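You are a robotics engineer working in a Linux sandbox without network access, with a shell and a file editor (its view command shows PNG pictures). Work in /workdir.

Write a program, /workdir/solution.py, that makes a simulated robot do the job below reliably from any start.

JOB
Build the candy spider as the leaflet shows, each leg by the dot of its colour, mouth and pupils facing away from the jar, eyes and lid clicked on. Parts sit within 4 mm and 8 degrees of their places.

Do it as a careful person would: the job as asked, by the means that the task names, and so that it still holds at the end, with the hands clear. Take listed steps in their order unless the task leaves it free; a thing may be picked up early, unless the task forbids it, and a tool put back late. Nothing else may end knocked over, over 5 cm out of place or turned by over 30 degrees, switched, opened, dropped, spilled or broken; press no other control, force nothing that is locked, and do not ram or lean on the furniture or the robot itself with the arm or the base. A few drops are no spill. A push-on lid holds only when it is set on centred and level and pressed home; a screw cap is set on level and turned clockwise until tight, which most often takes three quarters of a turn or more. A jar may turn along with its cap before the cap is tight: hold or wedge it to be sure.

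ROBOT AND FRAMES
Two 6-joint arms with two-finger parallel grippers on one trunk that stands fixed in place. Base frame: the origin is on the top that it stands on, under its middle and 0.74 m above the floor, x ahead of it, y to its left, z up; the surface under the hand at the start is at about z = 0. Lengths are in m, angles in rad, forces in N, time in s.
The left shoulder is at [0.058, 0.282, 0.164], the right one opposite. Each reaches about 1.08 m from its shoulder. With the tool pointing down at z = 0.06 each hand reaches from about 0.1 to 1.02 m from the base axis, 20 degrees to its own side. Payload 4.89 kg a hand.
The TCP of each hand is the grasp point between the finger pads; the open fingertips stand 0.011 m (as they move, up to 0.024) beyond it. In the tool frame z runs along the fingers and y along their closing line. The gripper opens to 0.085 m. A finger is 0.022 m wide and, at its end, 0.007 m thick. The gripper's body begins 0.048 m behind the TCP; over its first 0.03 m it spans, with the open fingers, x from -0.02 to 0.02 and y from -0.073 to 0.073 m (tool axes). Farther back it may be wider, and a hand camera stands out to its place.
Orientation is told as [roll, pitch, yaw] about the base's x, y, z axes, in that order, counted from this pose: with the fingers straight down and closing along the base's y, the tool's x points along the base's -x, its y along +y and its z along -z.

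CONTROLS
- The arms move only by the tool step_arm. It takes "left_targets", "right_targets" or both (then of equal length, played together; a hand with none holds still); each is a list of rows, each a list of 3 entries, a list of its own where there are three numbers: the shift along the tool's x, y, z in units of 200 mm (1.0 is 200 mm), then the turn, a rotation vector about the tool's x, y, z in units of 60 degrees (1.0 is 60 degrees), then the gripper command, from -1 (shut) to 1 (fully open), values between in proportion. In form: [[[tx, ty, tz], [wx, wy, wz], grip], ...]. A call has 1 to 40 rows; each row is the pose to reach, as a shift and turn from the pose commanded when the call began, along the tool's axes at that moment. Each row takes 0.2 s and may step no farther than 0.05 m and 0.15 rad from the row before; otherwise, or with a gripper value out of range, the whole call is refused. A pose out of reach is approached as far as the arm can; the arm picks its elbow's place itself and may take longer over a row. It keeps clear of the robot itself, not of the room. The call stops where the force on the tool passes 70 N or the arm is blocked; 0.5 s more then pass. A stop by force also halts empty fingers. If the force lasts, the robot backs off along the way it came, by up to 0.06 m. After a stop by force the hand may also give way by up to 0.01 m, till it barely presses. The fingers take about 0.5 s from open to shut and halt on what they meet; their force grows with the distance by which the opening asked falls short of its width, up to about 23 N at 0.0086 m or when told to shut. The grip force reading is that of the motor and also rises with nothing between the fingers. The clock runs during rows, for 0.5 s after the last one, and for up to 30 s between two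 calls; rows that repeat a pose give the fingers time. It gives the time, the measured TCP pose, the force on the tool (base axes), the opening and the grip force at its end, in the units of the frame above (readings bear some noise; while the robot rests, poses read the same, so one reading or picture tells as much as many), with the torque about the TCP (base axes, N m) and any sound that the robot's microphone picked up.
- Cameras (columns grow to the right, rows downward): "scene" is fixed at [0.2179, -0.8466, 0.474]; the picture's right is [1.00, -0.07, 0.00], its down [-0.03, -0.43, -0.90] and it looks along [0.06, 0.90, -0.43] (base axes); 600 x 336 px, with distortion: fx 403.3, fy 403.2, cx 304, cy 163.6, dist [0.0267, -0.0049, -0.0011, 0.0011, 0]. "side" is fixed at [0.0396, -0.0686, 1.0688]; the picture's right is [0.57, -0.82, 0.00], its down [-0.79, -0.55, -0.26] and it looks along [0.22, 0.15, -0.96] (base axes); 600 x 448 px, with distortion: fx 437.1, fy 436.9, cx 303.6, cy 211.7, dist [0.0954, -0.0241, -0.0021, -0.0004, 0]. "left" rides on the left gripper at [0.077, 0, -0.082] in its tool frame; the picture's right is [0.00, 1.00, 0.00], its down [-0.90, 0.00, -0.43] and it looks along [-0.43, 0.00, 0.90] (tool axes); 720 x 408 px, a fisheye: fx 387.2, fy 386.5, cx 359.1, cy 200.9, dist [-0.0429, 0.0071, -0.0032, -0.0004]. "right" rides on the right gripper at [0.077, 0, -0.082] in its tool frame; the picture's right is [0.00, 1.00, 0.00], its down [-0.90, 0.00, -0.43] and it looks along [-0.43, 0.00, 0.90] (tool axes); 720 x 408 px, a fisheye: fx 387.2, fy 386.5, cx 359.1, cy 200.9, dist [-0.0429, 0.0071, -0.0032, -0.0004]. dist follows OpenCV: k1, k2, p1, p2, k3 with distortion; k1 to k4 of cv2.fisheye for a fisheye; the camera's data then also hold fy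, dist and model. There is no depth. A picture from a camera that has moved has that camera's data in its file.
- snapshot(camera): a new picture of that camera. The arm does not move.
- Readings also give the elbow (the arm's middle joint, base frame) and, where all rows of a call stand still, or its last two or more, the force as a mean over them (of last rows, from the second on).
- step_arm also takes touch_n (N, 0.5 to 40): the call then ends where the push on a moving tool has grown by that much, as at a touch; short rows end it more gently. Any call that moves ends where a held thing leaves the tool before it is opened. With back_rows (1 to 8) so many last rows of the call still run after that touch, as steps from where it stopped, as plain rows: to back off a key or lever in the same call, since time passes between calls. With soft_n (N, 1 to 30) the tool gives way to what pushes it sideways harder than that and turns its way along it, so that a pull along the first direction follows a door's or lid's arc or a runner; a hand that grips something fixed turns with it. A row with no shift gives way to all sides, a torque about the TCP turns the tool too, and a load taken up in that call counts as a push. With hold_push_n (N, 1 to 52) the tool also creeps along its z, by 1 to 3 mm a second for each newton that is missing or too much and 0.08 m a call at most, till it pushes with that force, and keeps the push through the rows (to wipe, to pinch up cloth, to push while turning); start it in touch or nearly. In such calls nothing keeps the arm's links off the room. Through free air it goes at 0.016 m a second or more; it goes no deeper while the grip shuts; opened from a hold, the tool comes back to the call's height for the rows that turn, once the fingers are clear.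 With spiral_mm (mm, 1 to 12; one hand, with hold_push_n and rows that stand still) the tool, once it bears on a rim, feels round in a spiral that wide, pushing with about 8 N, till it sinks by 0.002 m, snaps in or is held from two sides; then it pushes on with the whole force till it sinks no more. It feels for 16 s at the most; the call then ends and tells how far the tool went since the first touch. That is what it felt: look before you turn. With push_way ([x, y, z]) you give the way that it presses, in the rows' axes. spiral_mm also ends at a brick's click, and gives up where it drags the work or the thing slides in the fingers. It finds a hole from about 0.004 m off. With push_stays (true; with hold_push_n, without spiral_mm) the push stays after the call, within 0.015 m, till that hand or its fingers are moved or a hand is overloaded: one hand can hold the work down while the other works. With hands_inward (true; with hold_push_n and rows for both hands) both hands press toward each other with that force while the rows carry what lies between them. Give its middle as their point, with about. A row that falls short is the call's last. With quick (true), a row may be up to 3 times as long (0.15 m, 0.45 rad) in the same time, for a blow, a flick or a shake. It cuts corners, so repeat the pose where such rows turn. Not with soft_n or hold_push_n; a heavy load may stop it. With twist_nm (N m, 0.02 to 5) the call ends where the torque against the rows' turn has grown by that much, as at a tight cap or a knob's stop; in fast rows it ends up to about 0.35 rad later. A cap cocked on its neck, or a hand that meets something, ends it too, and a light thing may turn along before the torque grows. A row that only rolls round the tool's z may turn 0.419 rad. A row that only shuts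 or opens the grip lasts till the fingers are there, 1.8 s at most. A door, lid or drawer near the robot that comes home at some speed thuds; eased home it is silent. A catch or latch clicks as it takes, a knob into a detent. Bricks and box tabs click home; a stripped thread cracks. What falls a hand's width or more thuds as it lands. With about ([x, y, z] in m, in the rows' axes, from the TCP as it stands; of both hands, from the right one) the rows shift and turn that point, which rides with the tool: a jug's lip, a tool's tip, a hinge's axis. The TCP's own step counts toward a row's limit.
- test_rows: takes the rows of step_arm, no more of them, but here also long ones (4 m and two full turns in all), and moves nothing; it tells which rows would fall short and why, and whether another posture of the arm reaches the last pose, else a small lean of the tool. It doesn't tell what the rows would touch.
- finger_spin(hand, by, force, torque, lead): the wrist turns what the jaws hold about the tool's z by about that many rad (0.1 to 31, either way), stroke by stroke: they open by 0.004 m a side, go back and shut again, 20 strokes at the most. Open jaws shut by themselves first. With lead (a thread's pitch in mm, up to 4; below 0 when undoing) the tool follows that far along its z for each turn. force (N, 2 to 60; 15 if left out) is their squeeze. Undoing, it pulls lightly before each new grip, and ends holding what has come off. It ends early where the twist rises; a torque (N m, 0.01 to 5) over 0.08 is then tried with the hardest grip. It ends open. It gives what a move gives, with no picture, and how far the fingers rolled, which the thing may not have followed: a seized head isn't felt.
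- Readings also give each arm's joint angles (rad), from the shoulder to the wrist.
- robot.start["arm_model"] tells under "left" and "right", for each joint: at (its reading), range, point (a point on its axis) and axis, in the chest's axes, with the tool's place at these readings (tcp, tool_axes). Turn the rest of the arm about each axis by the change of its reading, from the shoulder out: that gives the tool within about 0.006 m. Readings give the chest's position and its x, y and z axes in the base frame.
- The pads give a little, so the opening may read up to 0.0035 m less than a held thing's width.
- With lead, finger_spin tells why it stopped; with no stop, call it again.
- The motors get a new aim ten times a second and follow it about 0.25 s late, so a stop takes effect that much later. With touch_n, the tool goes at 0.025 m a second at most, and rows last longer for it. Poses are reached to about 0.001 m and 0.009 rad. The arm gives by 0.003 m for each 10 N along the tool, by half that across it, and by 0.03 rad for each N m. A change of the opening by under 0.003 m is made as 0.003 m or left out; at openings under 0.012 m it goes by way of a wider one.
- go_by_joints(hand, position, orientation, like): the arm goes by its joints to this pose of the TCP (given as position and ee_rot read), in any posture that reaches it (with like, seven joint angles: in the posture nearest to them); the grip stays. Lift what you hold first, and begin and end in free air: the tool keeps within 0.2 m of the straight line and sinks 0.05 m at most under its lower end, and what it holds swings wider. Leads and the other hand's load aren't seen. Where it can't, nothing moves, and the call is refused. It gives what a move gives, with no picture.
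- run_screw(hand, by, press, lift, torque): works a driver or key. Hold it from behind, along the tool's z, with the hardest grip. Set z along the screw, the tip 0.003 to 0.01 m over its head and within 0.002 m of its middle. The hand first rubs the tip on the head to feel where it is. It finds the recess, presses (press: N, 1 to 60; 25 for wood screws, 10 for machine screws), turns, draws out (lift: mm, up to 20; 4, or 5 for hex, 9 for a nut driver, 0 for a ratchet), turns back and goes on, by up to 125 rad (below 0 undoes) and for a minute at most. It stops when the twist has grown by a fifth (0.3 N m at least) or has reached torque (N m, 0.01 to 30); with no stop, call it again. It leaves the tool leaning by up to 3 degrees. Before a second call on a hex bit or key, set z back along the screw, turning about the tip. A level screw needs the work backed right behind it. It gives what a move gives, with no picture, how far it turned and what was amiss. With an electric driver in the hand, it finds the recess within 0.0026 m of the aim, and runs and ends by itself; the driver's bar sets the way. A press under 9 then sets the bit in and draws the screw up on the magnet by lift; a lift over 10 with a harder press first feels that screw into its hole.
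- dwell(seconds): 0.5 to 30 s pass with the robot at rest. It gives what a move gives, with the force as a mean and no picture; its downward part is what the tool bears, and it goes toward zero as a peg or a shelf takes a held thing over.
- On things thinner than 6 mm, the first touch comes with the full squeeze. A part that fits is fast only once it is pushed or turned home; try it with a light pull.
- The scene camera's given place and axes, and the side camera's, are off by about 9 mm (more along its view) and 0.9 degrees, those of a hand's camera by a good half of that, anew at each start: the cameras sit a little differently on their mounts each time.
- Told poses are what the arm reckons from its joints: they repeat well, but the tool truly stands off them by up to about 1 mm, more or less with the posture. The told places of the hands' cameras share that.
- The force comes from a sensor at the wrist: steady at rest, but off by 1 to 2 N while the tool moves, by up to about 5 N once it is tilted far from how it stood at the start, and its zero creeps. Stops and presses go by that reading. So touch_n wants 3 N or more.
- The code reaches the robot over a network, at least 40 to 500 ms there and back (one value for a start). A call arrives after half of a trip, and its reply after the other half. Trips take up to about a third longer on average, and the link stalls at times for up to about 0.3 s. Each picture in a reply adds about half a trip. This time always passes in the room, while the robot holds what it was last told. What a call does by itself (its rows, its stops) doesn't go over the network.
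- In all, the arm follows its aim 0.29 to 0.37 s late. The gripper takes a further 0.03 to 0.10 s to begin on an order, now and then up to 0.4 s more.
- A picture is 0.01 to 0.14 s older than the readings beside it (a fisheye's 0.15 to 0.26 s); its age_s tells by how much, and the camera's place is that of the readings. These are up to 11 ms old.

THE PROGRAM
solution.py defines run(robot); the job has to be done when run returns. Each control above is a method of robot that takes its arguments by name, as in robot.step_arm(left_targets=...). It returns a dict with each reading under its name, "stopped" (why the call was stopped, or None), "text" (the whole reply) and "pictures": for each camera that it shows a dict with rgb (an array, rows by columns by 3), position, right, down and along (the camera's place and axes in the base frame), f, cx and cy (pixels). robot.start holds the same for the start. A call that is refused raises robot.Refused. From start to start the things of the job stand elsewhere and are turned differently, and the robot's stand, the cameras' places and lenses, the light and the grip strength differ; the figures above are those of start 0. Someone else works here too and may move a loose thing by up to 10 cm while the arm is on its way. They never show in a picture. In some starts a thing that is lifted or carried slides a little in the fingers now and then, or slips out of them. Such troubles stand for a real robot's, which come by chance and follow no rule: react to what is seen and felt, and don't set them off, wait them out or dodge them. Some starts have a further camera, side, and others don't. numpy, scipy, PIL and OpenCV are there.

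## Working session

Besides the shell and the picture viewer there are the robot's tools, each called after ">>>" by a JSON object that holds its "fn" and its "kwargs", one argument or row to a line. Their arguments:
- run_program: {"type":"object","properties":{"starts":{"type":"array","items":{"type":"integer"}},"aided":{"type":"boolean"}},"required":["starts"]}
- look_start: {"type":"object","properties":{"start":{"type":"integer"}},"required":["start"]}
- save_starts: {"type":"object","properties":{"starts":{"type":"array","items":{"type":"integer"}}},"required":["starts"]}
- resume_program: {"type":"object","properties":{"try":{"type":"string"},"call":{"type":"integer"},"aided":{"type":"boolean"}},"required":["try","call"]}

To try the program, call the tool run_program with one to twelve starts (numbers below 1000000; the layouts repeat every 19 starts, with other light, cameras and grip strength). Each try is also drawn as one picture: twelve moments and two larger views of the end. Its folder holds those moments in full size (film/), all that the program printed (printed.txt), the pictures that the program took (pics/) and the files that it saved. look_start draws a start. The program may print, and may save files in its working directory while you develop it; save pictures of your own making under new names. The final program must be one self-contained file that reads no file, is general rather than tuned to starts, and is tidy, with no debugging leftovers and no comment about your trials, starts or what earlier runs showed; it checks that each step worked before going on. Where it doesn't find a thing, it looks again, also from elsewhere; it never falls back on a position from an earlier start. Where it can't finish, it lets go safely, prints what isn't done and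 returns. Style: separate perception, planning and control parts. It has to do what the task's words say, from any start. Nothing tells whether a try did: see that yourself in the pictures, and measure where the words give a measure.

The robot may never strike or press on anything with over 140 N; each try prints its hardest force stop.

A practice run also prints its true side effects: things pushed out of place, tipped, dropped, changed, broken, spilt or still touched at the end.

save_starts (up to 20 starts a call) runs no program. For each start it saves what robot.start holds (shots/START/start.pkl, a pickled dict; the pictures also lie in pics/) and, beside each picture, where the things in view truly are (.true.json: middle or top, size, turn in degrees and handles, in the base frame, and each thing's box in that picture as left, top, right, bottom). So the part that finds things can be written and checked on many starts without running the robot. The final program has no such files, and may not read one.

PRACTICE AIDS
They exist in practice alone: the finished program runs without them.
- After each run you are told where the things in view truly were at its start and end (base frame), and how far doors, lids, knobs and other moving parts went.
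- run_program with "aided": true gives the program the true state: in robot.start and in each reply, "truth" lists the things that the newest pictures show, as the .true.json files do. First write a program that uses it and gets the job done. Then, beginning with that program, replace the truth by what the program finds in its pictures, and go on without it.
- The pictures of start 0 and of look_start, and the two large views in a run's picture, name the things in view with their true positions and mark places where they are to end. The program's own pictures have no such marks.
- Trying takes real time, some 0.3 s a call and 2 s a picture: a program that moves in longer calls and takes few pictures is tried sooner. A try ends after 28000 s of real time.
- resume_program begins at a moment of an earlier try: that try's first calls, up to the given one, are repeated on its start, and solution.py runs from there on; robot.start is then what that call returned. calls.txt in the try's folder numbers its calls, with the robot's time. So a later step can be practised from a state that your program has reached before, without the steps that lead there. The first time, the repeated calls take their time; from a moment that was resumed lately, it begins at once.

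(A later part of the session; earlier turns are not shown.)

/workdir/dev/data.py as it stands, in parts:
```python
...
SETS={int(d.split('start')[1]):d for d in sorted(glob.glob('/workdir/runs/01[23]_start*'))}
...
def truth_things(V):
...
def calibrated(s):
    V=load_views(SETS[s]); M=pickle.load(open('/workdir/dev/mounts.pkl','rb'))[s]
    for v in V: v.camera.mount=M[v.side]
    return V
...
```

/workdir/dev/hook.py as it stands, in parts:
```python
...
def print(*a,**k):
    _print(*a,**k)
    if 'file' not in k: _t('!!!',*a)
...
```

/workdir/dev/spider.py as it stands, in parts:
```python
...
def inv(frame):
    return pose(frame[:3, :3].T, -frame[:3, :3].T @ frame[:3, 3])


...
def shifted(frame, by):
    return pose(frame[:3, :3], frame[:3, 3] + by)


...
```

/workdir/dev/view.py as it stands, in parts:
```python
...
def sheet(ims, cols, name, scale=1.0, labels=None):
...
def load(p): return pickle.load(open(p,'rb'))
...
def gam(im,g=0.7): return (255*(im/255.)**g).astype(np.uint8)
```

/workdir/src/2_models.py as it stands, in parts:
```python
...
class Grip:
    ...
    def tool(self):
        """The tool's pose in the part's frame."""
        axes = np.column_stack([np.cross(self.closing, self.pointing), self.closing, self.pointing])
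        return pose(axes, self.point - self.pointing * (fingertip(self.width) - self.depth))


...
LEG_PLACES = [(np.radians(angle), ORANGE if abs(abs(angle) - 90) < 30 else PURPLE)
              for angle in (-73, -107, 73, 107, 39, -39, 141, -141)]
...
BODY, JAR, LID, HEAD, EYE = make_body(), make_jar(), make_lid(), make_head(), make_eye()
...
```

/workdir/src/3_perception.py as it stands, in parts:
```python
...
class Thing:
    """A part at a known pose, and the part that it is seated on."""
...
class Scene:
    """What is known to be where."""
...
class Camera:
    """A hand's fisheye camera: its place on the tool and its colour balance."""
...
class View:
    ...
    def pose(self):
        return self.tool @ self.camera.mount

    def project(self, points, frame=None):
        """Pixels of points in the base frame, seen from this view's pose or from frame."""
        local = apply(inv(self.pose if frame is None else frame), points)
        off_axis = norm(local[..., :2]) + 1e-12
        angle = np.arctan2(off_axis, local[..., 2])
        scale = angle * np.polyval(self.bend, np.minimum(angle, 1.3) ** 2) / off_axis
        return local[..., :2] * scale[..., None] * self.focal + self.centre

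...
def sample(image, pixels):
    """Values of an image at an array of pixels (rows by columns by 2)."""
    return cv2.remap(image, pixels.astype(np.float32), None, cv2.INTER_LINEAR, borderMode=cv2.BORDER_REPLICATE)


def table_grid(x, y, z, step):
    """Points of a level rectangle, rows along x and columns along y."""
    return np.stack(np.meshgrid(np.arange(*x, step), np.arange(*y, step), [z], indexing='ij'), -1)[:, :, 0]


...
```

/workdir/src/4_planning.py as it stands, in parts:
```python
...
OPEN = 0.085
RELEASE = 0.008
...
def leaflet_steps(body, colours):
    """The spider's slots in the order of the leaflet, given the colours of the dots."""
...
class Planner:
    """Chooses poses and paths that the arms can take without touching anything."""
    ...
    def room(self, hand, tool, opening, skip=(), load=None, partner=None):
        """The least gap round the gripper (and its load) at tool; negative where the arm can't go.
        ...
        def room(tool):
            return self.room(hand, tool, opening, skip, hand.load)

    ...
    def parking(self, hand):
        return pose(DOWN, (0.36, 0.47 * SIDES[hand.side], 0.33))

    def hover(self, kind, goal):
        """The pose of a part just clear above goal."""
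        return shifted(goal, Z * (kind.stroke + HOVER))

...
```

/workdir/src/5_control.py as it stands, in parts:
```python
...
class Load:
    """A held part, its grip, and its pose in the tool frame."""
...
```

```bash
        """A loose part of a kind, freshly measured: a known one, or else one that a search turns up."""
        known = [thing for thing in self.scene.things if thing.kind is kind and thing.base is None]
        for thing in sorted(known, key=lambda thing: norm(thing.middle - near)):
            if self.survey(thing):
                return thing
            self.scene.forget(thing)
        for attempt in range(3):
            for thing in self.candidates(kind, self.overview(attempt)):
                self.scene.things.append(thing)
                if self.survey(thing):
                    return thing
                self.scene.forget(thing)
        raise Missing(f'no {kind.name} is to be found')

    def confirm(self, hand, thing):
        """Check from the approach pose that a part is still there, and correct its place."""
        fit = fit_edges(thing.kind.model, thing.pose, [hand.look()], self.scene.solids([thing]), level_slack(2 * MM, 0.005))
        if fit.support < 0.75 * SURE or gap(fit.pose, thing.pose)[0] > 4 * MM:
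            raise Setback(f'the {thing.kind.name} is no longer where it was')
        thing.pose = fit.pose

    def post_observer(self, hand):
        """Bring the other hand's camera to where it sees the held part from the side."""
        thing = hand.load.thing
        own = unit(apply(hand.tool, hand.camera.mount[:3, 3]) - thing.middle)
        return self.pictures(hand.other, self.planner.viewpoints(hand.other, thing, 0.21, [own]), 1)

    def track(self, views, things):
        """Measure the body, and then each of the things, in views that show them together; true if all are seen."""
        fit = register(views, self.body.pose, self.scene.solids([self.body]))
        if fit.support < SURE:
            raise BodyLost('the body is no longer where it was')
        self.scene.move(self.body, fit.pose)
        for thing in things:
            fit = refit(thing.kind, thing.pose, views, self.scene.solids([thing]), 4 * MM, 0.08)
            if fit.support < 0.75 * SURE:
                return False
            self.scene.move(thing, fit.pose)
        return True


def nearest(views, place, count):
    """The views that show place from nearest by."""
    showing = [view for view in views if view.shows(view.project(place), 20)] or views
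    return sorted(showing, key=lambda view: norm(view.pose[:3, 3] - place))[:count]


def misfit(thing, frame):
    """Distance and angle by which a part is off a pose; a round part may have any turn."""
    distance = norm(thing.middle - apply(frame, thing.kind.model.middle))
    return distance, tilt_of(inv(frame) @ thing.pose) if thing.kind.model.round else gap(thing.pose, frame)[1]


class Builder:
    """Fills the spider's slots one by one, and checks each."""

    def __init__(self, robot):
        self.hands = left, right = [Hand(robot, side) for side in SIDES]
        left.other, right.other = right, left
        self.scene = Scene()
        self.planner = Planner(self.scene, self.hands)
        self.scout = Scout(self.scene, self.planner, self.hands)
        self.slots = []

    def build(self):
        colours = self.scout.first_look()
        self.slots = leaflet_steps(self.scout.body, colours)
        for slot in self.slots:
            for _ in range(8):
                try:
                    if self.fill(slot):
                        break
                except Setback as setback:
                    print(f'{slot.name}: {setback}')
                    self.recover()
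        for hand in self.hands:
            self.scout.park(hand)

    def fill(self, slot):
        """Put a part into a slot, or else turn it so that it can go there next time; true in the first case."""
        thing = self.scout.find(slot.kind, slot.pose[:3, 3])
        move = self.planner.to_seat(thing, slot)
        if move is None:
            move = self.planner.to_rest(thing)
            if move is None:
                raise Setback('no grip on the part')
            self.pick(move, thing)
            self.put_down(move)
            return False
        self.pick(move, thing)
        self.insert(move.hand, slot.base.thing, inv(slot.base.thing.pose) @ move.goal)
        thing.base = slot.base.thing
        self.inspect(slot, thing)
        if slot.kind.clicks:
            self.click_on(move.hand, thing)
        slot.thing = thing
        return True

    def pick(self, move, thing):
        hand, tool = move.hand, thing.pose @ move.grip.tool()
        self.planner.failed.append((hand, move.grip))
        self.scout.park(hand.other)
        self.scout.go(hand, shifted(tool, -APPROACH * tool[:3, 2]))
        hand.set_opening(move.opening)
        self.scout.confirm(hand, thing)
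        hand.grasp(thing, move.grip)
        self.planner.failed.pop()

    def put_down(self, move):
        hand, kind = move.hand, move.hand.load.thing.kind
        self.scout.go(hand, self.planner.hover(kind, move.goal) @ inv(hand.load.hold))
        hand.lower(shifted(move.goal, -2 * MM * Z) @ inv(hand.load.hold), 3.5)
        hand.release()

    def insert(self, hand, base, seat):
        """Carry the held part to its seat on base, line it up by sight, lower it by touch and let go."""
        thing, kind = hand.load.thing, hand.load.thing.kind
        self.scout.go(hand, shifted(self.planner.hover(kind, base.pose @ seat), 4 * MM * Z) @ inv(hand.load.hold))
        self.scout.post_observer(hand)
        for attempt in range(5):
            for _ in range(4):
                self.measure(hand, base)
                hover = self.planner.hover(kind, base.pose @ seat)
                distance, angle = norm((thing.pose - hover)[:2, 3]), misfit(thing, hover)[1]
                hand.settle(hover @ inv(hand.load.hold))
                if distance < 0.6 * MM and angle < 0.03:
                    break
            above = hand.tool
            short = hand.lower(base.pose @ seat @ inv(hand.load.hold), kind.push)
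            self.measure(hand, base)
            distance, angle = misfit(thing, base.pose @ seat)
            if distance < 3 * MM + 2 * MM * kind.clicks and angle < 0.1:
                hand.release()
                return
            hand.follow([shifted(above, 4 * MM * Z)], 0.008)
        raise Setback("the part doesn't go in")

    def measure(self, hand, base):
        """Find from both cameras how the held part lies in the fingers, and where its base is."""
        load, views = hand.load, [hand.look(), hand.other.look()]
        if not self.scout.track(views, [base, load.thing] if base.kind is HEAD else [load.thing]):
            raise Setback("the part doesn't lie in the fingers as it should")
        load.hold = inv(hand.tool) @ load.thing.pose

    def inspect(self, slot, thing):
        views = [hand.look() for hand in self.hands]
        seen = self.scout.track(views, [thing])
        distance, angle = misfit(thing, slot.pose)
        if not seen or distance > 3.5 * MM or angle > 0.11:
            thing.base = None
            raise Setback("the part doesn't sit in its place")

    def click_on(self, hand, thing):
        top = apply(thing.pose, thing.kind.model.outline[:, 2].max() * Z)
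        tool = pose(levelled(hand.tool @ pose(DOWN))[:3, :3] @ DOWN, top + Z * fingertip(0.0))
        hand.follow([shifted(tool, 0.02 * Z)])
        hand.set_opening(0.0)
        for force in (24, 36):
            if hand.press(tool, force):
                return
        thing.base = None
        raise Setback("the part doesn't click")

    def recover(self):
        """After a setback, put down whatever a hand still holds."""
        for hand in self.hands:
            if hand.load:
                move = self.planner.to_rest(hand.load.thing, hand)
                self.put_down(move)


def run(robot):
    Builder(robot).build()
EOF
python - <<'EOF'
def sub(path, old, new, count=1):
    s=open(path).read(); assert old in s, (path, old); open(path,'w').write(s.replace(old,new,count))
c='/workdir/src/5_control.py'
sub(c,'''@dataclass(eq=False)
class Load:''','''class OutOfReach(Setback):
    """The arm fell short of its aim."""


class Missing(Setback):
    """A search didn't turn up the part."""


class BodyLost(Setback):
    """The body isn't where it was last seen."""


@dataclass(eq=False)
class Load:''')
sub(c,"raise Setback(f'the {self.side} hand fell short","raise OutOfReach(f'the {self.side} hand fell short")
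EOF
cat > dev/hook.py <<'EOF'


# ---------------- development trace (not part of the program) ----------------
import pickle as _pk, time as _tm, traceback as _tb
np.set_printoptions(linewidth=200,suppress=True,precision=4)
_LOG=[]; _TR=open('trace.txt','w'); _N=[0,0]; _TRUTH={}
_NAMES={'spider body':BODY,'globe jar':JAR,'cobweb lid':LID,'spider head':HEAD,'googly eye':EYE,'short spider leg':LEGS[ORANGE],'long spider leg':LEGS[PURPLE]}
def _t(*a): print(*a,file=_TR,flush=True)
_print=print
def print(*a,**k):
    _print(*a,**k)
    if 'file' not in k: _t('!!!',*a)
class _Robot:
    def __init__(s,r): s.r=r; s.start=r.start; s.truth=None
    def snapshot(s,**k):
        r=s.r.snapshot(**k); _N[0]+=1; s.truth=r.get('truth'); s.pic=r['pictures'][k['camera']]; return r
    def step_arm(s,**k):
        r=s.r.step_arm(**k); _N[0]+=1; side='left' if 'left_targets' in k else 'right'; rows=k[side+'_targets']
        extra=[l for l in r['text'].split('\n') if l.strip() and not l.startswith(('left_','right_','left joints','right joints','chest','time','stopped'))]
        _t(f'    #{_N[0]} {side[0]} n{len(rows)} t{r["time"]:.0f}',np.array(r[side+'_position']),'F',np.array(r[side+'_ft_force']),'w',r[side+'_grip_width'],{a:b for a,b in k.items() if 'targets' not in a} or '',(r['stopped'] or '')[:110],extra or '')
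        return r
    def __getattr__(s,n): return getattr(s.r,n)
_look=Hand.look
def _hlook(h):
    v=_look(h); pic=dict(h.robot.pic); pic['rgb']=cv2.imencode('.jpg',pic['rgb'],[1,97,cv2.IMWRITE_JPEG_SAMPLING_FACTOR,cv2.IMWRITE_JPEG_SAMPLING_FACTOR_444])[1]
    v.n=_N[0]; v.truth=h.robot.truth
    _LOG.append(dict(n=v.n,pic=pic,side=h.side,tool=h.tool,width=h.width,other=(h.other.tool,h.other.width),truth=v.truth,camera=dict(h.camera.__dict__)))
    return v
Hand.look=_hlook
def _key(m):
    for k in _NAMES.values():
        if k.model is m: return k.name
    return 'leaflet' if m is LEAFLET else STANDS.index(m)
def _err(kind,T,views):
    tr=[t for v in views for t in (v.truth or []) if _NAMES.get(t['name']) is kind]
    if not tr: return ''
    mid=apply(T,kind.model.middle); t=min(tr[::-1],key=lambda t:norm(np.array(t['centre'])-mid))
    yaw=np.degrees(np.arctan2(T[1,0],T[0,0]))-(t['yaw']+(90 if kind is BODY else 0 if 'leg' in kind.name else -90))
    return f'ERR {((mid-t["centre"])*1000).round(1)} yaw {(yaw+180)%360-180:.1f} tilt {np.degrees(tilt_of(T)):.1f}/{t["tilt"]}'
def _rec(fn,views,solids,**k): _LOG.append(dict(fn=fn,views=[(v.n,v.tool) for v in views],solids=[(_key(m),T) for m,T in solids],**k))
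_locate=locate
def locate(kind,place,spread,views,solids,floors,hint=None):
    t0=_tm.time(); F=_locate(kind,place,spread,views,solids,floors,hint); f=F[0]
    _rec('locate',views,solids,kind=kind.name,place=place,spread=spread,floors=floors,hint=hint,out=f.pose,support=f.support)
    _t(f'  locate {kind.name} {[v.n for v in views]} at {apply(f.pose,kind.model.middle).round(4)} tilt {np.degrees(tilt_of(f.pose)):.0f} s{f.support:.2f}',_err(kind,f.pose,views),f'{_tm.time()-t0:.1f}s'); return F
_refit=refit
def refit(kind,start,views,solids,shift,turn):
    f=_refit(kind,start,views,solids,shift,turn)
    _rec('refit',views,solids,kind=kind.name,start=start,out=f.pose,support=f.support)
    _t(f'  refit {kind.name} {[v.n for v in views]} d {((apply(f.pose,kind.model.middle)-apply(start,kind.model.middle))*1000).round(1)} r {np.degrees(rotvec(f.pose[:3,:3]@start[:3,:3].T)).round(1)} s{f.support:.2f} n{[len(o.points) for o in f.outlines]}',_err(kind,f.pose,views)); return f
_register=register
def register(views,body,solids):
    _rec('register',views,solids,start=body); before=[v.tool for v in views]; f=_register(views,body,solids)
    _t(f'  register d {((f.pose-body)[:3,3]*1000).round(1)} r {np.degrees(rotvec(f.pose[:3,:3]@body[:3,:3].T))[2]:.2f} s{f.support:.2f} n{len(f.outlines[0].points)} others',[((apply(v.tool@inv(b),body[:3,3])-body[:3,3])*1000).round(1) for v,b in zip(views[1:],before[1:])],_err(BODY,f.pose,views)); return f
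def _wrap(cls,name,show):
    fn=getattr(cls,name)
    def w(s,*a,**k):
        t0=_tm.time(); r=fn(s,*a,**k); _t(show(s,r,*a),f'{_tm.time()-t0:.1f}s'); return r
    setattr(cls,name,w)
_wrap(Planner,'choose',lambda s,m,th,goals,*a:f'  choose {th.kind.name} of {len(goals)}: '+(f'{m.hand.side} pt {m.grip.point.round(3)} cl {m.grip.closing.round(2)} po {m.grip.pointing.round(2)} open {m.opening:.3f} goal {m.goal[:3,3].round(3)} tilt {np.degrees(tilt_of(m.goal)):.0f}' if m else 'None'))
_wrap(Hand,'lower',lambda s,r,*a:f'  lower short {r*1000:.1f}')
_misfit=misfit
def misfit(thing,frame):
    r=_misfit(thing,frame); _t(f'  misfit {((thing.middle-apply(frame,thing.kind.model.middle))*1000).round(1)} origin {((thing.pose-frame)[:3,3]*1000).round(1)} {np.degrees(r[1]):.1f}deg'); return r
_confirm=Scout.confirm
def _sconfirm(s,hand,thing):
    global fit_edges
    fe=fit_edges
    def spy(model,start,views,solids,*a):
        f=fe(model,start,views,solids,*a); _rec('confirm',views,solids,kind=thing.kind.name,start=start,out=f.pose,support=f.support)
        _t(f'  confirm {[v.n for v in views]} d {((f.pose-start)[:3,3]*1000).round(1)} s{f.support:.2f}',_err(thing.kind,f.pose,views)); return f
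    fit_edges=spy
    try: return _confirm(s,hand,thing)
    finally: fit_edges=fe
Scout.confirm=_sconfirm
_fill=Builder.fill
def _bfill(s,slot):
    _t(f'== {slot.name} (call {_N[0]}, {_tm.time()-_T0:.0f}s)'); return _fill(s,slot)
Builder.fill=_bfill
_run=run; _T0=_tm.time()
def run(robot):
    try: _run(_Robot(robot))
    except Exception: _t(_tb.format_exc()); raise
    finally: _pk.dump(_LOG,open('log.pkl','wb')); _t('END',_N[0],f'{_tm.time()-_T0:.0f}s')
EOF
./build.sh dev/hook.py && python -c "import ast;ast.parse(open('solution.py').read())" && cat > dev/t_plan.py <<'EOF'
from data import *; import time,re
# offline: can every slot be planned in every layout?
class Stub:
    def __init__(s,side): s.side=side; s.camera=Camera(); s.load=None; s.width=s.opening=OPEN
txt=open('/workdir/layouts.txt').read().split('== ')[1:]
for blk in txt:
    n=int(blk.split()[0]); sc=Scene(); L,R=Stub('left'),Stub('right'); L.other,R.other=R,L; P=Planner(sc,[L,R]); L.tool,R.tool=P.parking(L),P.parking(R)
    for line in blk.splitlines()[1:]:
        m=re.match(r'\s*([a-z ]+?) \[(.*?)\] \[.*?\] (\S+) (\S+)',line)
        if m and m[1] in KINDS and 'leg' not in m[1]:
            k=KINDS[m[1]]; A=rot(Z*np.radians(float(m[3])+(90 if k is BODY else -90))); c=np.array(eval(m[2]))
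            T=pose(A,c-A@k.model.middle); T[2,3]=(0.006 if c[2]-k.model.middle[2]+k.model.outline[:,2].min()>0.003 else 0)-k.model.outline[:,2].min()
            sc.things.append(Thing(k,T))
    body=[t for t in sc.things if t.kind is BODY][0]; sc.board=shifted(body.pose,-Z*body.pose[2,3])
    for st in LEG_STANDS: sc.things.append(Thing(LEGS[ORANGE if st[1,3]<0 else PURPLE],sc.board@st))
    out=[]; t0=time.time()
    for slot in leaflet_steps(body,[c for _,c in LEG_PLACES]):
        c=[t for t in sc.things if t.kind is slot.kind and t.base is None]
        if not c: out.append('?'); slot.thing=Thing(slot.kind,slot.pose); continue
        th=min(c,key=lambda t:norm(t.middle-slot.pose[:3,3])); m=P.to_seat(th,slot)
        if m is None:
            r=P.to_rest(th); out.append(slot.name+':NONE/'+('rest' if r else 'NONE'))
        else:
            tool=m.goal@m.grip.tool(); cam=apply(tool,NOMINAL_MOUNT[:3,3]); out.append(f'{m.hand.side[0]}{np.degrees(np.arccos(-tool[2,2])):.0f}{"i" if norm((cam-body.pose[:3,3])[:2])<norm((tool-body.pose)[:2,3]) else "o"}')
        th.pose=slot.pose if m is None else m.goal; th.base=slot.base.thing; slot.thing=th
    print(n,' '.join(out),round(time.time()-t0,1),flush=True)
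EOF
./py dev/t_plan.py
```

```text
0 r0i r15i r0i r0i r0i r0i l0i l0i l0o l0i l15o l15o l0o 0.9
1 r0i r0o r0i r0i r0i r0i l0i l0i l0o l0i l15o l0o l0o 2.2
2 r0i lid:NONE/rest r0i r0i r0i r15i l0i l0i l0i l0i l0o l0o l0o 11.6
3 r0i r15o r0i r0i r0i r0i l0i l0i l0i l0i l15o l0o l0o 0.7
4 r0i r15o r0i r0i r0i r0i l0i l0i r0i l0i l15o l0o l0o 2.9
5 r0i r15o r0i r0i r0i r0i l0i l0i l0i l0i head:NONE/rest l0o l0o 3.3
6 r0i r0o r0i r0i r0i r0i l0i l0i l0o l0i head:NONE/rest l0o l0i 6.9
7 r0i r15o r0i r0i r0i r0i l0i l0i l0o l0i head:NONE/rest l0o l0o 3.1
8 r0i r15i r0i r0i r0i r0i l0i l0i l0o l0i head:NONE/rest l0o l0o 3.2
9 r0i r15o r0i r0i r0i r0i l0i l0i l0o l0i head:NONE/rest l0o l0o 4.3
10 r0i r15o r0i r0i r0i r0i l0i l0i l0i l0i l15o l0o l0o 0.8
11 r0i r15o r0i r0i r0i r0i l0i l0i l0i l0i l15o l0o l0o 2.0
12 r0i r15i r0i r0i r0i r15i l0i l0i l0i l0i l0o l0o l0o 5.4
13 r0i r15i r0i r0i r0i r0i l0i l0i l0i l0i l15o l0o l0o 0.8
14 r0i r15i r0i r0i r0i r0i l0i l0i l0i l0i l15o l0o l0o 2.3
15 r0i r15o r0i r0i r0i r0i l0i l0i l0o l0i l15o l0o l0o 2.2
16 r0i r15o r0i r0i r0i r0i l0i l0i l0o l0i head:NONE/rest l0o l15o 3.9
17 r0i r0o r0i r0i r0i r0i l0i l0i r0i l0i l15o l0o l0o 0.8
18 r0i r0o r0i r0i r0i r0i l0i l0i l0o l0i head:NONE/rest l0o l0o 3.2
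```

```bash
cd /workdir && cat > dev/t_plan2.py <<'EOF'
from data import *
class Stub:
    def __init__(s,side): s.side=side; s.camera=Camera(); s.load=None; s.width=s.opening=OPEN
sc=Scene(); L,R=Stub('left'),Stub('right'); L.other,R.other=R,L; P=Planner(sc,[L,R]); L.tool,R.tool=P.parking(L),P.parking(R)
body=Thing(BODY,pose(None,(0.354,-0.01,0.028))); sc.things.append(body); sc.board=shifted(body.pose,-Z*0.028)
slots=leaflet_steps(body,[c for _,c in LEG_PLACES])
for slot in slots:
    th=Thing(slot.kind,slot.pose); sc.things.append(th); slot.thing=th
    if slot.kind in (LID,HEAD,EYE,JAR):
        print(slot.name)
        for depth in sorted({g.depth for g in slot.kind.grips}):
          for h in (L,R):
            print('  ',h.side[0],depth,[int(1000*max(-0.009,P.room(h,th.pose@g.tool(),g.width+RELEASE,[th]))) for g in slot.kind.grips if g.pointing[2]<-0.999 and g.depth==depth])
EOF
./py dev/t_plan2.py
```

```text
jar
   l 0.007 [23, 23, 23, 23, 23, 23, 23, 23, 23, 23, 23, 23, 23, 23, 23, 23, -9, 23, 23, 23, 23, 23, 23, 23]
   r 0.007 [23, 23, 23, 23, 23, 23, 23, 23, 23, 23, 23, 23, 23, 23, 23, 23, 23, 23, 23, 23, -9, 23, 23, 23]
   l 0.012 [18, 18, 18, 18, 18, 18, 18, 18, 18, 18, 18, 18, 18, 18, 18, 18, -9, 18, 18, 18, 18, 18, 18, 18]
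   r 0.012 [18, 18, 18, 18, 18, 18, 18, 18, 18, 18, 18, 18, 18, 18, 18, 18, 18, 18, 18, 18, -9, 18, 18, 18]
lid
   l 0.005 [7, 7, 7, 7, 7, 7, 7, 7, 7, 7, 7, 7, 7, 7, 7, 7, -9, 7, 7, 7, 7, 7, 7, 7]
   r 0.005 [7, 7, 7, 7, 7, 7, 7, 7, 7, 7, 7, 7, 7, 7, 7, 7, 7, 7, 7, 7, -9, 7, 7, 7]
head
   l 0.008 [8, 1, -2, -9, -7, -9, -9, -9, -8, -5, -2, 1, 8, 1, -2, -5, -7, -9, -9, -9, -8, -5, -2, 1]
   r 0.008 [8, 1, -2, -5, -7, -9, -9, -9, -8, -9, -2, 1, 8, 1, -2, -5, -7, -9, -9, -9, -8, -5, -2, 1]
   l 0.013000000000000001 [6, 0, -2, -9, -8, -9, -9, -9, -8, -5, -2, 0, 6, 0, -2, -5, -8, -9, -9, -9, -8, -5, -2, 0]
   r 0.013000000000000001 [6, 0, -2, -5, -8, -9, -9, -9, -8, -9, -2, 0, 6, 0, -2, -5, -8, -9, -9, -9, -8, -5, -2, 0]
left eye
   l 0.003 [12, 11, 11, -9, 3, 0, 0, -2, -1, 0, 3, 8, 12, 11, 11, 7, 3, 0, 0, -2, -1, 0, 3, 8]
   r 0.003 [12, 11, 11, 7, 3, 0, 0, -2, -1, -9, 3, 8, 12, 11, 11, 7, 3, 0, 0, -2, -1, 0, 3, 8]
   l 0.006500000000000001 [8, 8, 8, -9, 2, 0, 0, -2, -1, 0, 3, 8, 8, 8, 8, 5, 2, 0, 0, -2, -1, 0, 3, 8]
   r 0.006500000000000001 [8, 8, 8, 5, 2, 0, 0, -2, -1, -9, 3, 8, 8, 8, 8, 5, 2, 0, 0, -2, -1, 0, 3, 8]
right eye
   l 0.003 [9, 5, 0, -9, -3, -6, -5, -5, -3, -2, 0, 5, 9, 5, 0, -2, -3, -6, -5, -5, -3, -2, 0, 5]
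   r 0.003 [9, 5, 0, -2, -3, -6, -5, -5, -3, -9, 0, 5, 9, 5, 0, -2, -3, -6, -5, -5, -3, -2, 0, 5]
   l 0.006500000000000001 [9, 4, 0, -9, -4, -6, -5, -6, -3, -2, 0, 4, 9, 4, 0, -3, -4, -6, -5, -6, -3, -2, 0, 4]
   r 0.006500000000000001 [9, 4, 0, -3, -4, -6, -5, -6, -3, -9, 0, 4, 9, 4, 0, -3, -4, -6, -5, -6, -3, -2, 0, 4]
```

```bash
cd /workdir && cat > dev/t_plan2.py <<'EOF'
from data import *
class Stub:
    def __init__(s,side): s.side=side; s.camera=Camera(); s.load=None; s.width=s.opening=OPEN
sc=Scene(); L,R=Stub('left'),Stub('right'); L.other,R.other=R,L; P=Planner(sc,[L,R]); L.tool,R.tool=P.parking(L),P.parking(R)
body=Thing(BODY,pose(None,(0.354,-0.01,0.028))); sc.things.append(body); sc.board=shifted(body.pose,-Z*0.028)
slots=leaflet_steps(body,[c for _,c in LEG_PLACES])
for slot in slots:
    th=Thing(slot.kind,slot.pose); sc.things.append(th); slot.thing=th
    if slot.kind in (LID,HEAD):
        print(slot.name)
        for g in [g for g in slot.kind.grips if g.pointing[2]<-0.999][:1]:
          for frame in (th.pose, pose(None,(0.3,0.33,0.006-slot.kind.model.outline[:,2].min()))):
            h=L; tool=frame@g.tool()
            print([[round(P.room(h,shifted(tool,-b*tool[:3,2]),g.width+o,[th])*1000,1) for b in (0,0.02,0.045)] for o in (0.008,0.016,0.024)], P.room(h,P.hover(th.kind,frame)@g.tool(),g.width,[th],Load(th,g,inv(g.tool()))))
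EOF
./py dev/t_plan2.py
```

```text
lid
[[np.float64(7.2), np.float64(17.2), np.float64(40.9)], [np.float64(11.4), np.float64(20.8), np.float64(43.5)], [np.float64(15.7), np.float64(25.2), np.float64(47.2)]] 0.004528956503741442
[[-1000.0, np.float64(13.7), np.float64(32.1)], [-1000.0, np.float64(18.1), np.float64(35.4)], [-1000.0, np.float64(22.7), np.float64(39.7)]] 0.0017686572667576393
head
[[np.float64(6.9), np.float64(16.2), np.float64(29.2)], [np.float64(7.6), np.float64(17.6), np.float64(31.5)], [np.float64(8.5), np.float64(20.0), np.float64(34.3)]] 0.005040622708064148
[[np.float64(14.7), np.float64(28.1), 50.0], [np.float64(19.1), np.float64(31.9), 50.0], [np.float64(23.0), np.float64(36.1), 50.0]] 0.0012680151047773105
```

>>> {"fn": "run_program", "kwargs": {
  "starts": [1,3],
  "aided": true
}}

```text
start 1: the program crashed; ended at 270 s after 110 calls; force stops 0; side effects: spider jar is still touched; picture: runs/014_start1/film.png
truly, at the start (base frame, m): spider body middle [0.368, -0.01, 0.017], turned -90.0 degrees; long spider leg middle [0.264, 0.22, 0.051], turned 90.0 degrees; short spider leg middle [0.264, -0.23, 0.044], turned -90.0 degrees; short spider leg middle [0.324, -0.23, 0.044], turned -90.0 degrees; long spider leg middle [0.324, 0.22, 0.051], turned 90.0 degrees; long spider leg middle [0.384, 0.22, 0.051], turned 90.0 degrees; short spider leg middle [0.384, -0.23, 0.044], turned -90.0 degrees; short spider leg middle [0.444, -0.23, 0.044], turned -90.0 degrees; long spider leg middle [0.444, 0.22, 0.051], turned 90.0 degrees; spider head middle [0.222, 0.32, 0.04], turned 91.0 degrees; globe jar middle [0.514, -0.291, 0.044], turned 14.0 degrees; googly eye middle [0.39, 0.412, 0.017], turned 73.0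 degrees; googly eye middle [0.531, 0.327, 0.017], turned 179.0 degrees; cobweb lid middle [0.338, -0.415, 0.014], turned 50.0 degrees; candy spider leaflet middle [0.644, -0.01, 0.133], turned -90.0 degrees; spider board middle [0.374, -0.01, 0.014], turned -90.0 degrees
truly, at the end (base frame, m): spider body middle [0.369, -0.01, 0.017], turned -90.0 degrees; long spider leg middle [0.264, 0.22, 0.051], turned 90.0 degrees; short spider leg middle [0.264, -0.23, 0.044], turned -90.0 degrees; short spider leg middle [0.324, -0.23, 0.044], turned -90.0 degrees; long spider leg middle [0.324, 0.22, 0.051], turned 90.0 degrees; long spider leg middle [0.384, 0.22, 0.051], turned 90.0 degrees; short spider leg middle [0.384, -0.23, 0.044], turned -90.0 degrees; short spider leg middle [0.444, -0.23, 0.044], turned -90.0 degrees; long spider leg middle [0.444, 0.22, 0.051], turned 90.0 degrees; spider head middle [0.222, 0.32, 0.04], turned 91.0 degrees; globe jar middle [0.434, -0.01, 0.074], turned -114.0 degrees; googly eye middle [0.39, 0.412, 0.017], turned 73.0 degrees; googly eye middle [0.531, 0.327, 0.017], turned 179.0 degrees; cobweb lid middle [0.338, -0.415, 0.014], turned 50.0 degrees; spider board middle [0.374, -0.01, 0.014], turned -90.0 degrees; candy spider leaflet middle [0.644, -0.01, 0.133], turned -90.0 degrees
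jar: the left hand was stopped on its way
Traceback (most recent call last):
  File "solution.py", line 1774, in run
    try: _run(_Robot(robot))
         ~~~~^^^^^^^^^^^^^^^
  File "solution.py", line 1692, in run
    Builder(robot).build()
    ~~~~~~~~~~~~~~~~~~~~^^
  File "solution.py", line 1590, in build
    if self.fill(slot):
       ~~~~~~~~~^^^^^^
  File "solution.py", line 1770, in _bfill
    _t(f'== {slot.name} (call {_N[0]}, {_tm.time()-_T0:.0f}s)'); return _fill(s,slot)
                                                                        ~~~~~^^^^^^^^
  File "solution.py", line 1610, in fill
    self.insert(move.hand, slot.base.thing, inv(slot.base.thing.pose) @ move.goal)
    ~~~~~~~~~~~^^^^^^^^^^^^^^^^^^^^^^^^^^^^^^^^^^^^^^^^^^^^^^^^^^^^^^^^^^^^^^^^^^^
  File "solution.py", line 1641, in insert
    self.measure(hand, base)
    ~~~~~~~~~~~~^^^^^^^^^^^^
  File "solution.py", line 1660, in measure
    if not self.scout.track(views, [base, load.thing] if base.kind is HEAD else [load.thing]):
           ~~~~~~~~~~~~~~~~^^^^^^^^^^^^^^^^^^^^^^^^^^^^^^^^^^^^^^^^^^^^^^^^^^^^^^^^^^^^^^^^^^
  File "solution.py", line 1554, in track
    fit = refit(thing.kind, thing.pose, views, self.scene.solids([thing]), 4 * MM, 0.08)
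  File "solution.py", line 1740, in refit
    f=_refit(kind,start,views,solids,shift,turn)
  File "solution.py", line 832, in refit
    return fits[fits[1].support > fits[0].support + 0.03]
           ~~~~^^^^^^^^^^^^^^^^^^^^^^^^^^^^^^^^^^^^^^^^^^
TypeError: list indices must be integers or slices, not numpy.bool

start 3: the program crashed; ended at 170 s after 77 calls; force stops 0; side effects: spider jar is still touched; pressed on wally- with the arm or base; picture: runs/014_start3/film.png
truly, at the start (base frame, m): spider body middle [0.318, -0.06, 0.017], turned -90.0 degrees; long spider leg middle [0.214, 0.17, 0.051], turned 90.0 degrees; short spider leg middle [0.214, -0.28, 0.044], turned -90.0 degrees; short spider leg middle [0.274, -0.28, 0.044], turned -90.0 degrees; long spider leg middle [0.274, 0.17, 0.051], turned 90.0 degrees; long spider leg middle [0.334, 0.17, 0.051], turned 90.0 degrees; short spider leg middle [0.334, -0.28, 0.044], turned -90.0 degrees; short spider leg middle [0.394, -0.28, 0.044], turned -90.0 degrees; long spider leg middle [0.394, 0.17, 0.051], turned 90.0 degrees; spider head middle [0.153, 0.25, 0.034], turned -41.0 degrees; globe jar middle [0.415, -0.442, 0.044], turned -108.0 degrees; googly eye middle [0.344, 0.342, 0.017], turned 132.0 degrees; googly eye middle [0.457, 0.323, 0.017], turned -97.0 degrees; cobweb lid middle [0.265, -0.436, 0.014], turned 14.0 degrees; candy spider leaflet middle [0.594, -0.06, 0.133], turned -90.0 degrees; spider board middle [0.324, -0.06, 0.014], turned -90.0 degrees
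truly, at the end (base frame, m): spider body middle [0.318, -0.059, 0.017], turned -90.0 degrees; long spider leg middle [0.214, 0.171, 0.051], turned 90.0 degrees; short spider leg middle [0.214, -0.279, 0.044], turned -90.0 degrees; short spider leg middle [0.274, -0.279, 0.044], turned -90.0 degrees; long spider leg middle [0.274, 0.171, 0.051], turned 90.0 degrees; long spider leg middle [0.334, 0.171, 0.051], turned 90.0 degrees; short spider leg middle [0.334, -0.279, 0.044], turned -90.0 degrees; short spider leg middle [0.394, -0.279, 0.044], turned -89.0 degrees; long spider leg middle [0.394, 0.171, 0.051], turned 90.0 degrees; spider head middle [0.153, 0.25, 0.034], turned -41.0 degrees; globe jar middle [0.38, -0.06, 0.076], turned -165.0 degrees; googly eye middle [0.344, 0.343, 0.017], turned 132.0 degrees; googly eye middle [0.457, 0.324, 0.017], turned -97.0 degrees; cobweb lid middle [0.265, -0.435, 0.014], turned 14.0 degrees; spider board middle [0.324, -0.059, 0.014], turned -90.0 degrees; candy spider leaflet middle [0.594, -0.06, 0.133], turned -90.0 degrees
jar: the right hand was stopped on its way
Traceback (most recent call last):
  File "solution.py", line 1774, in run
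    try: _run(_Robot(robot))
         ~~~~^^^^^^^^^^^^^^^
  File "solution.py", line 1692, in run
    Builder(robot).build()
    ~~~~~~~~~~~~~~~~~~~~^^
  File "solution.py", line 1590, in build
    if self.fill(slot):
       ~~~~~~~~~^^^^^^
  File "solution.py", line 1770, in _bfill
    _t(f'== {slot.name} (call {_N[0]}, {_tm.time()-_T0:.0f}s)'); return _fill(s,slot)
                                                                        ~~~~~^^^^^^^^
  File "solution.py", line 1610, in fill
    self.insert(move.hand, slot.base.thing, inv(slot.base.thing.pose) @ move.goal)
    ~~~~~~~~~~~^^^^^^^^^^^^^^^^^^^^^^^^^^^^^^^^^^^^^^^^^^^^^^^^^^^^^^^^^^^^^^^^^^^
  File "solution.py", line 1641, in insert
    self.measure(hand, base)
    ~~~~~~~~~~~~^^^^^^^^^^^^
  File "solution.py", line 1660, in measure
    if not self.scout.track(views, [base, load.thing] if base.kind is HEAD else [load.thing]):
           ~~~~~~~~~~~~~~~~^^^^^^^^^^^^^^^^^^^^^^^^^^^^^^^^^^^^^^^^^^^^^^^^^^^^^^^^^^^^^^^^^^
  File "solution.py", line 1554, in track
    fit = refit(thing.kind, thing.pose, views, self.scene.solids([thing]), 4 * MM, 0.08)
  File "solution.py", line 1740, in refit
    f=_refit(kind,start,views,solids,shift,turn)
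  File "solution.py", line 832, in refit
    return fits[fits[1].support > fits[0].support + 0.03]
           ~~~~^^^^^^^^^^^^^^^^^^^^^^^^^^^^^^^^^^^^^^^^^^
TypeError: list indices must be integers or slices, not numpy.bool
```

```bash
cd /workdir && wc -l src/*.py; cut -c1-220 runs/014_start1/trace.txt | sed -n '1,200p' | grep -n -B6 -A6 -E "stopped|!!!" | head -80; echo ------; grep -n -B4 -A3 -E "stopped|!!!" runs/014_start3/trace.txt | cut -c1-220
```

```text
  103 src/1_geometry.py
  249 src/2_models.py
  539 src/3_perception.py
  360 src/4_planning.py
  148 src/5_control.py
  293 src/6_job.py
 1692 total
53-    #71 r n2 t168 [ 0.5146 -0.29    0.0576] F [-0.5 -0.6 -0.2] w 0.082   
54-    #72 r n2 t169 [ 0.515  -0.2913  0.0575] F [-0.5 -0.4 -0.3] w 0.082   
55-    #73 r n2 t170 [ 0.5149 -0.2913  0.0574] F [-0.5 -0.2  0. ] w 0.082   
56-    #74 r n2 t172 [ 0.5147 -0.2901  0.0578] F [-0.4 -0.6 -0.1] w 0.0576   
57-    #75 r n5 t174 [ 0.5144 -0.2904  0.0855] F [-0.7 -0.8 -1.8] w 0.0576   
58-    #76 r n17 t179 [ 0.4326 -0.01    0.088 ] F [-0.1 -0.6 -1. ] w 0.0576   
59:    #77 l n26 t185 [0.5452 0.0377 0.191 ] F [ 1.4  0.9 -0.2] w 0.0852  stopped in row 26 (left hand): the arm was blocked; the commanded pose is now the measured one ['the left wrist leant on something, up to 55 N', 'sto
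60:!!! jar: the left hand was stopped on its way
61-  choose jar of 48: right pt [0.    0.    0.044] cl [-0. -1.  0.] po [ 0.  0. -1.] open 0.058 goal [0.264 0.09  0.006] tilt 0 0.0s
62-    #78 r n40 t194 [0.2681 0.0878 0.1301] F [-0.5 -0.9 -1.5] w 0.0576   ['stops so far: 1']
63-    #79 r n5 t196 [0.2642 0.0905 0.078 ] F [-0.7 -0.6 -1.1] w 0.0576   ['stops so far: 1']
64:    #80 r n9 t199 [0.2642 0.0902 0.0578] F [-0.4 -0.7  0.4] w 0.0576 {'touch_n': 3.5} stopped in row 9 (right hand): the force on the tool changed by as much as was asked; the commanded pose now l ['stops so far: 1']
65-  lower short 2.5 1.5s
66-    #81 r n2 t200 [0.2642 0.0902 0.0578] F [-0.7 -1.   0.1] w 0.0656   ['stops so far: 1']
67-    #82 r n5 t202 [0.264  0.0902 0.1029] F [-0.6 -0.6 -0.9] w 0.0656   ['stops so far: 1']
68-== jar (call 82, 89s)
69-    #83 r n28 t209 [ 0.3605 -0.4694  0.3307] F [-0.1 -0.4 -0.5] w 0.0656   ['stops so far: 1']
70-    #84 l n12 t212 [0.309  0.0715 0.1099] F [1.8 1.7 0.4] w 0.0852   ['stops so far: 1']
------
35-  locate eye [3, 5, 14] at [0.4568 0.3228 0.018 ] tilt 111 s0.46 ERR [-0.2 -0.2  1. ] yaw 38.5 tilt 110.7/0 0.5s
36-== jar (call 51, 53s)
37-    #52 l n25 t112 [0.3596 0.4707 0.3292] F [0.9 0.8 0.1] w 0.0851   
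38-    #53 r n10 t115 [ 0.4258 -0.4453  0.1197] F [-1.  -0.3  0. ] w 0.0851   
39:    #55 r n19 t120 [ 0.4555 -0.4334  0.0923] F [-0.5  0.1  0.2] w 0.0851  stopped in row 16 (right hand): the arm was blocked (hand on something outside); the commanded pose is now the ['the right wrist leant on somet
40:!!! jar: the right hand was stopped on its way
41-== jar (call 55, 59s)
42-    #56 r n4 t122 [ 0.4637 -0.42    0.1004] F [-0.5 -0.4 -0.4] w 0.0851   ['hardest press of base, trunk or arm so far: 349 N', 'stops so far: 1']
43-    #58 r n25 t128 [ 0.4149 -0.4028  0.1108] F [-1.1  0.3 -0.6] w 0.0851   ['hardest press of base, trunk or arm so far: 349 N', 'stops so far: 1']
```

View /workdir/runs/014_start3/film.png

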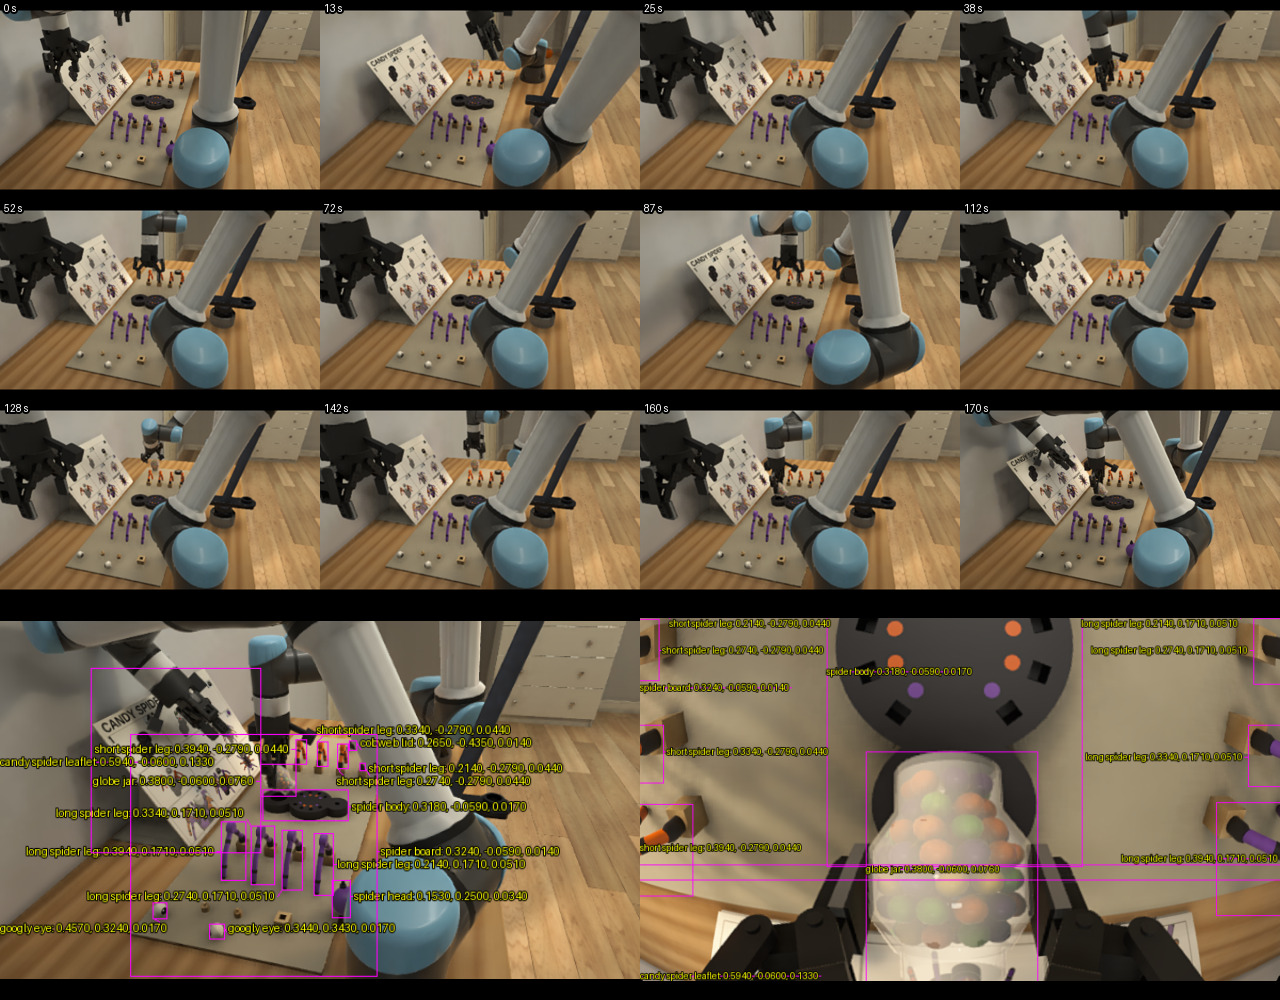

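```bash
cd /workdir && ls shots/0/pics shots/0; cat > dev/t_room.py <<'EOF'
from data import *
ims=[];lab=[]
for s in range(19):
    st=pickle.load(open(f'shots/{s}/start.pkl','rb')); ims.append(gam(st['pictures']['scene']['rgb'],0.8)); lab.append(s)
sheet(ims,4,'rooms',0.72,lab)
EOF
./py dev/t_room.py; grep -E "^(55|77)\b" runs/014_start3/calls.txt runs/014_start1/calls.txt | cut -c1-300
```

```text
shots/0:
pics
start.pkl

shots/0/pics:
000_left.json
000_left.png
000_left.true.json
000_right.json
000_right.png
000_right.true.json
000_scene.json
000_scene.png
000_scene.true.json
000_side.json
000_side.png
000_side.true.json
runs/014_start3/calls.txt:55 119.8 s step_arm
runs/014_start3/calls.txt:77 169.7 s snapshot
runs/014_start1/calls.txt:55 126.5 s step_arm
runs/014_start1/calls.txt:77 185.1 s step_arm
```

View /workdir/v/rooms.png

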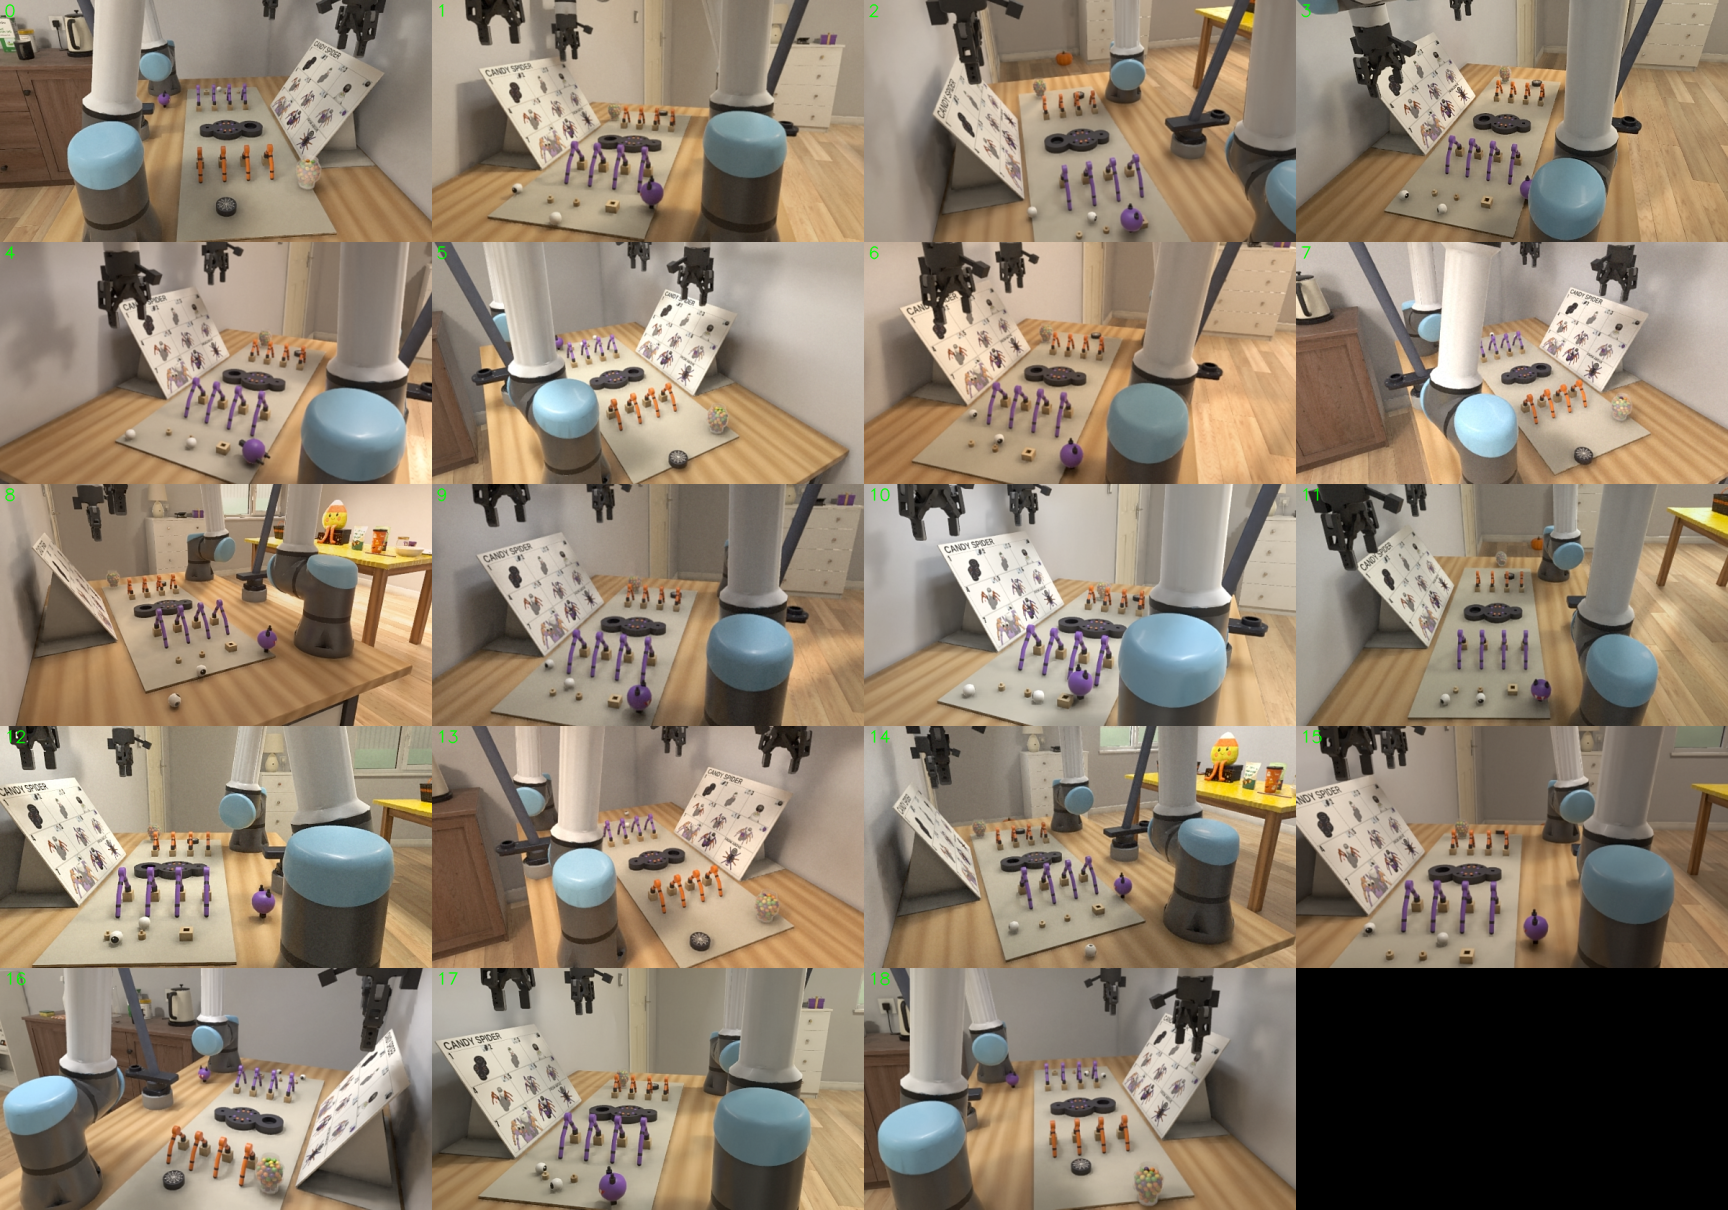

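```bash
cd /workdir && cat > dev/t_wall.py <<'EOF'
from data import *
ims=[];lab=[]
for s in SETS:
    V=calibrated(s); T=truth_things(V); body=[t for t in T if t.kind is BODY][0]; o=[v for v in V if v.tag=='over']
    for v in (o[0],o[4]):
        g=table_grid((0.25,0.55),(0.3,0.7) if v.side=='left' else (-0.7,-0.3),0.0,0.002)+[body.pose[0,3],0,0]
        im=gam(sample(v.rgb,v.project(g)),0.8).copy()
        for x in (0.35,0.4,0.45): cv2.line(im,(0,int((x-0.25)/0.002)),(20,int((x-0.25)/0.002)),(255,0,0),1)
        ims.append(im); lab.append(f'{s} {body.pose[0,3]:.2f}')
sheet(ims,8,'wall',1,lab)
EOF
./py dev/t_wall.py
```

```text
(no output)
```

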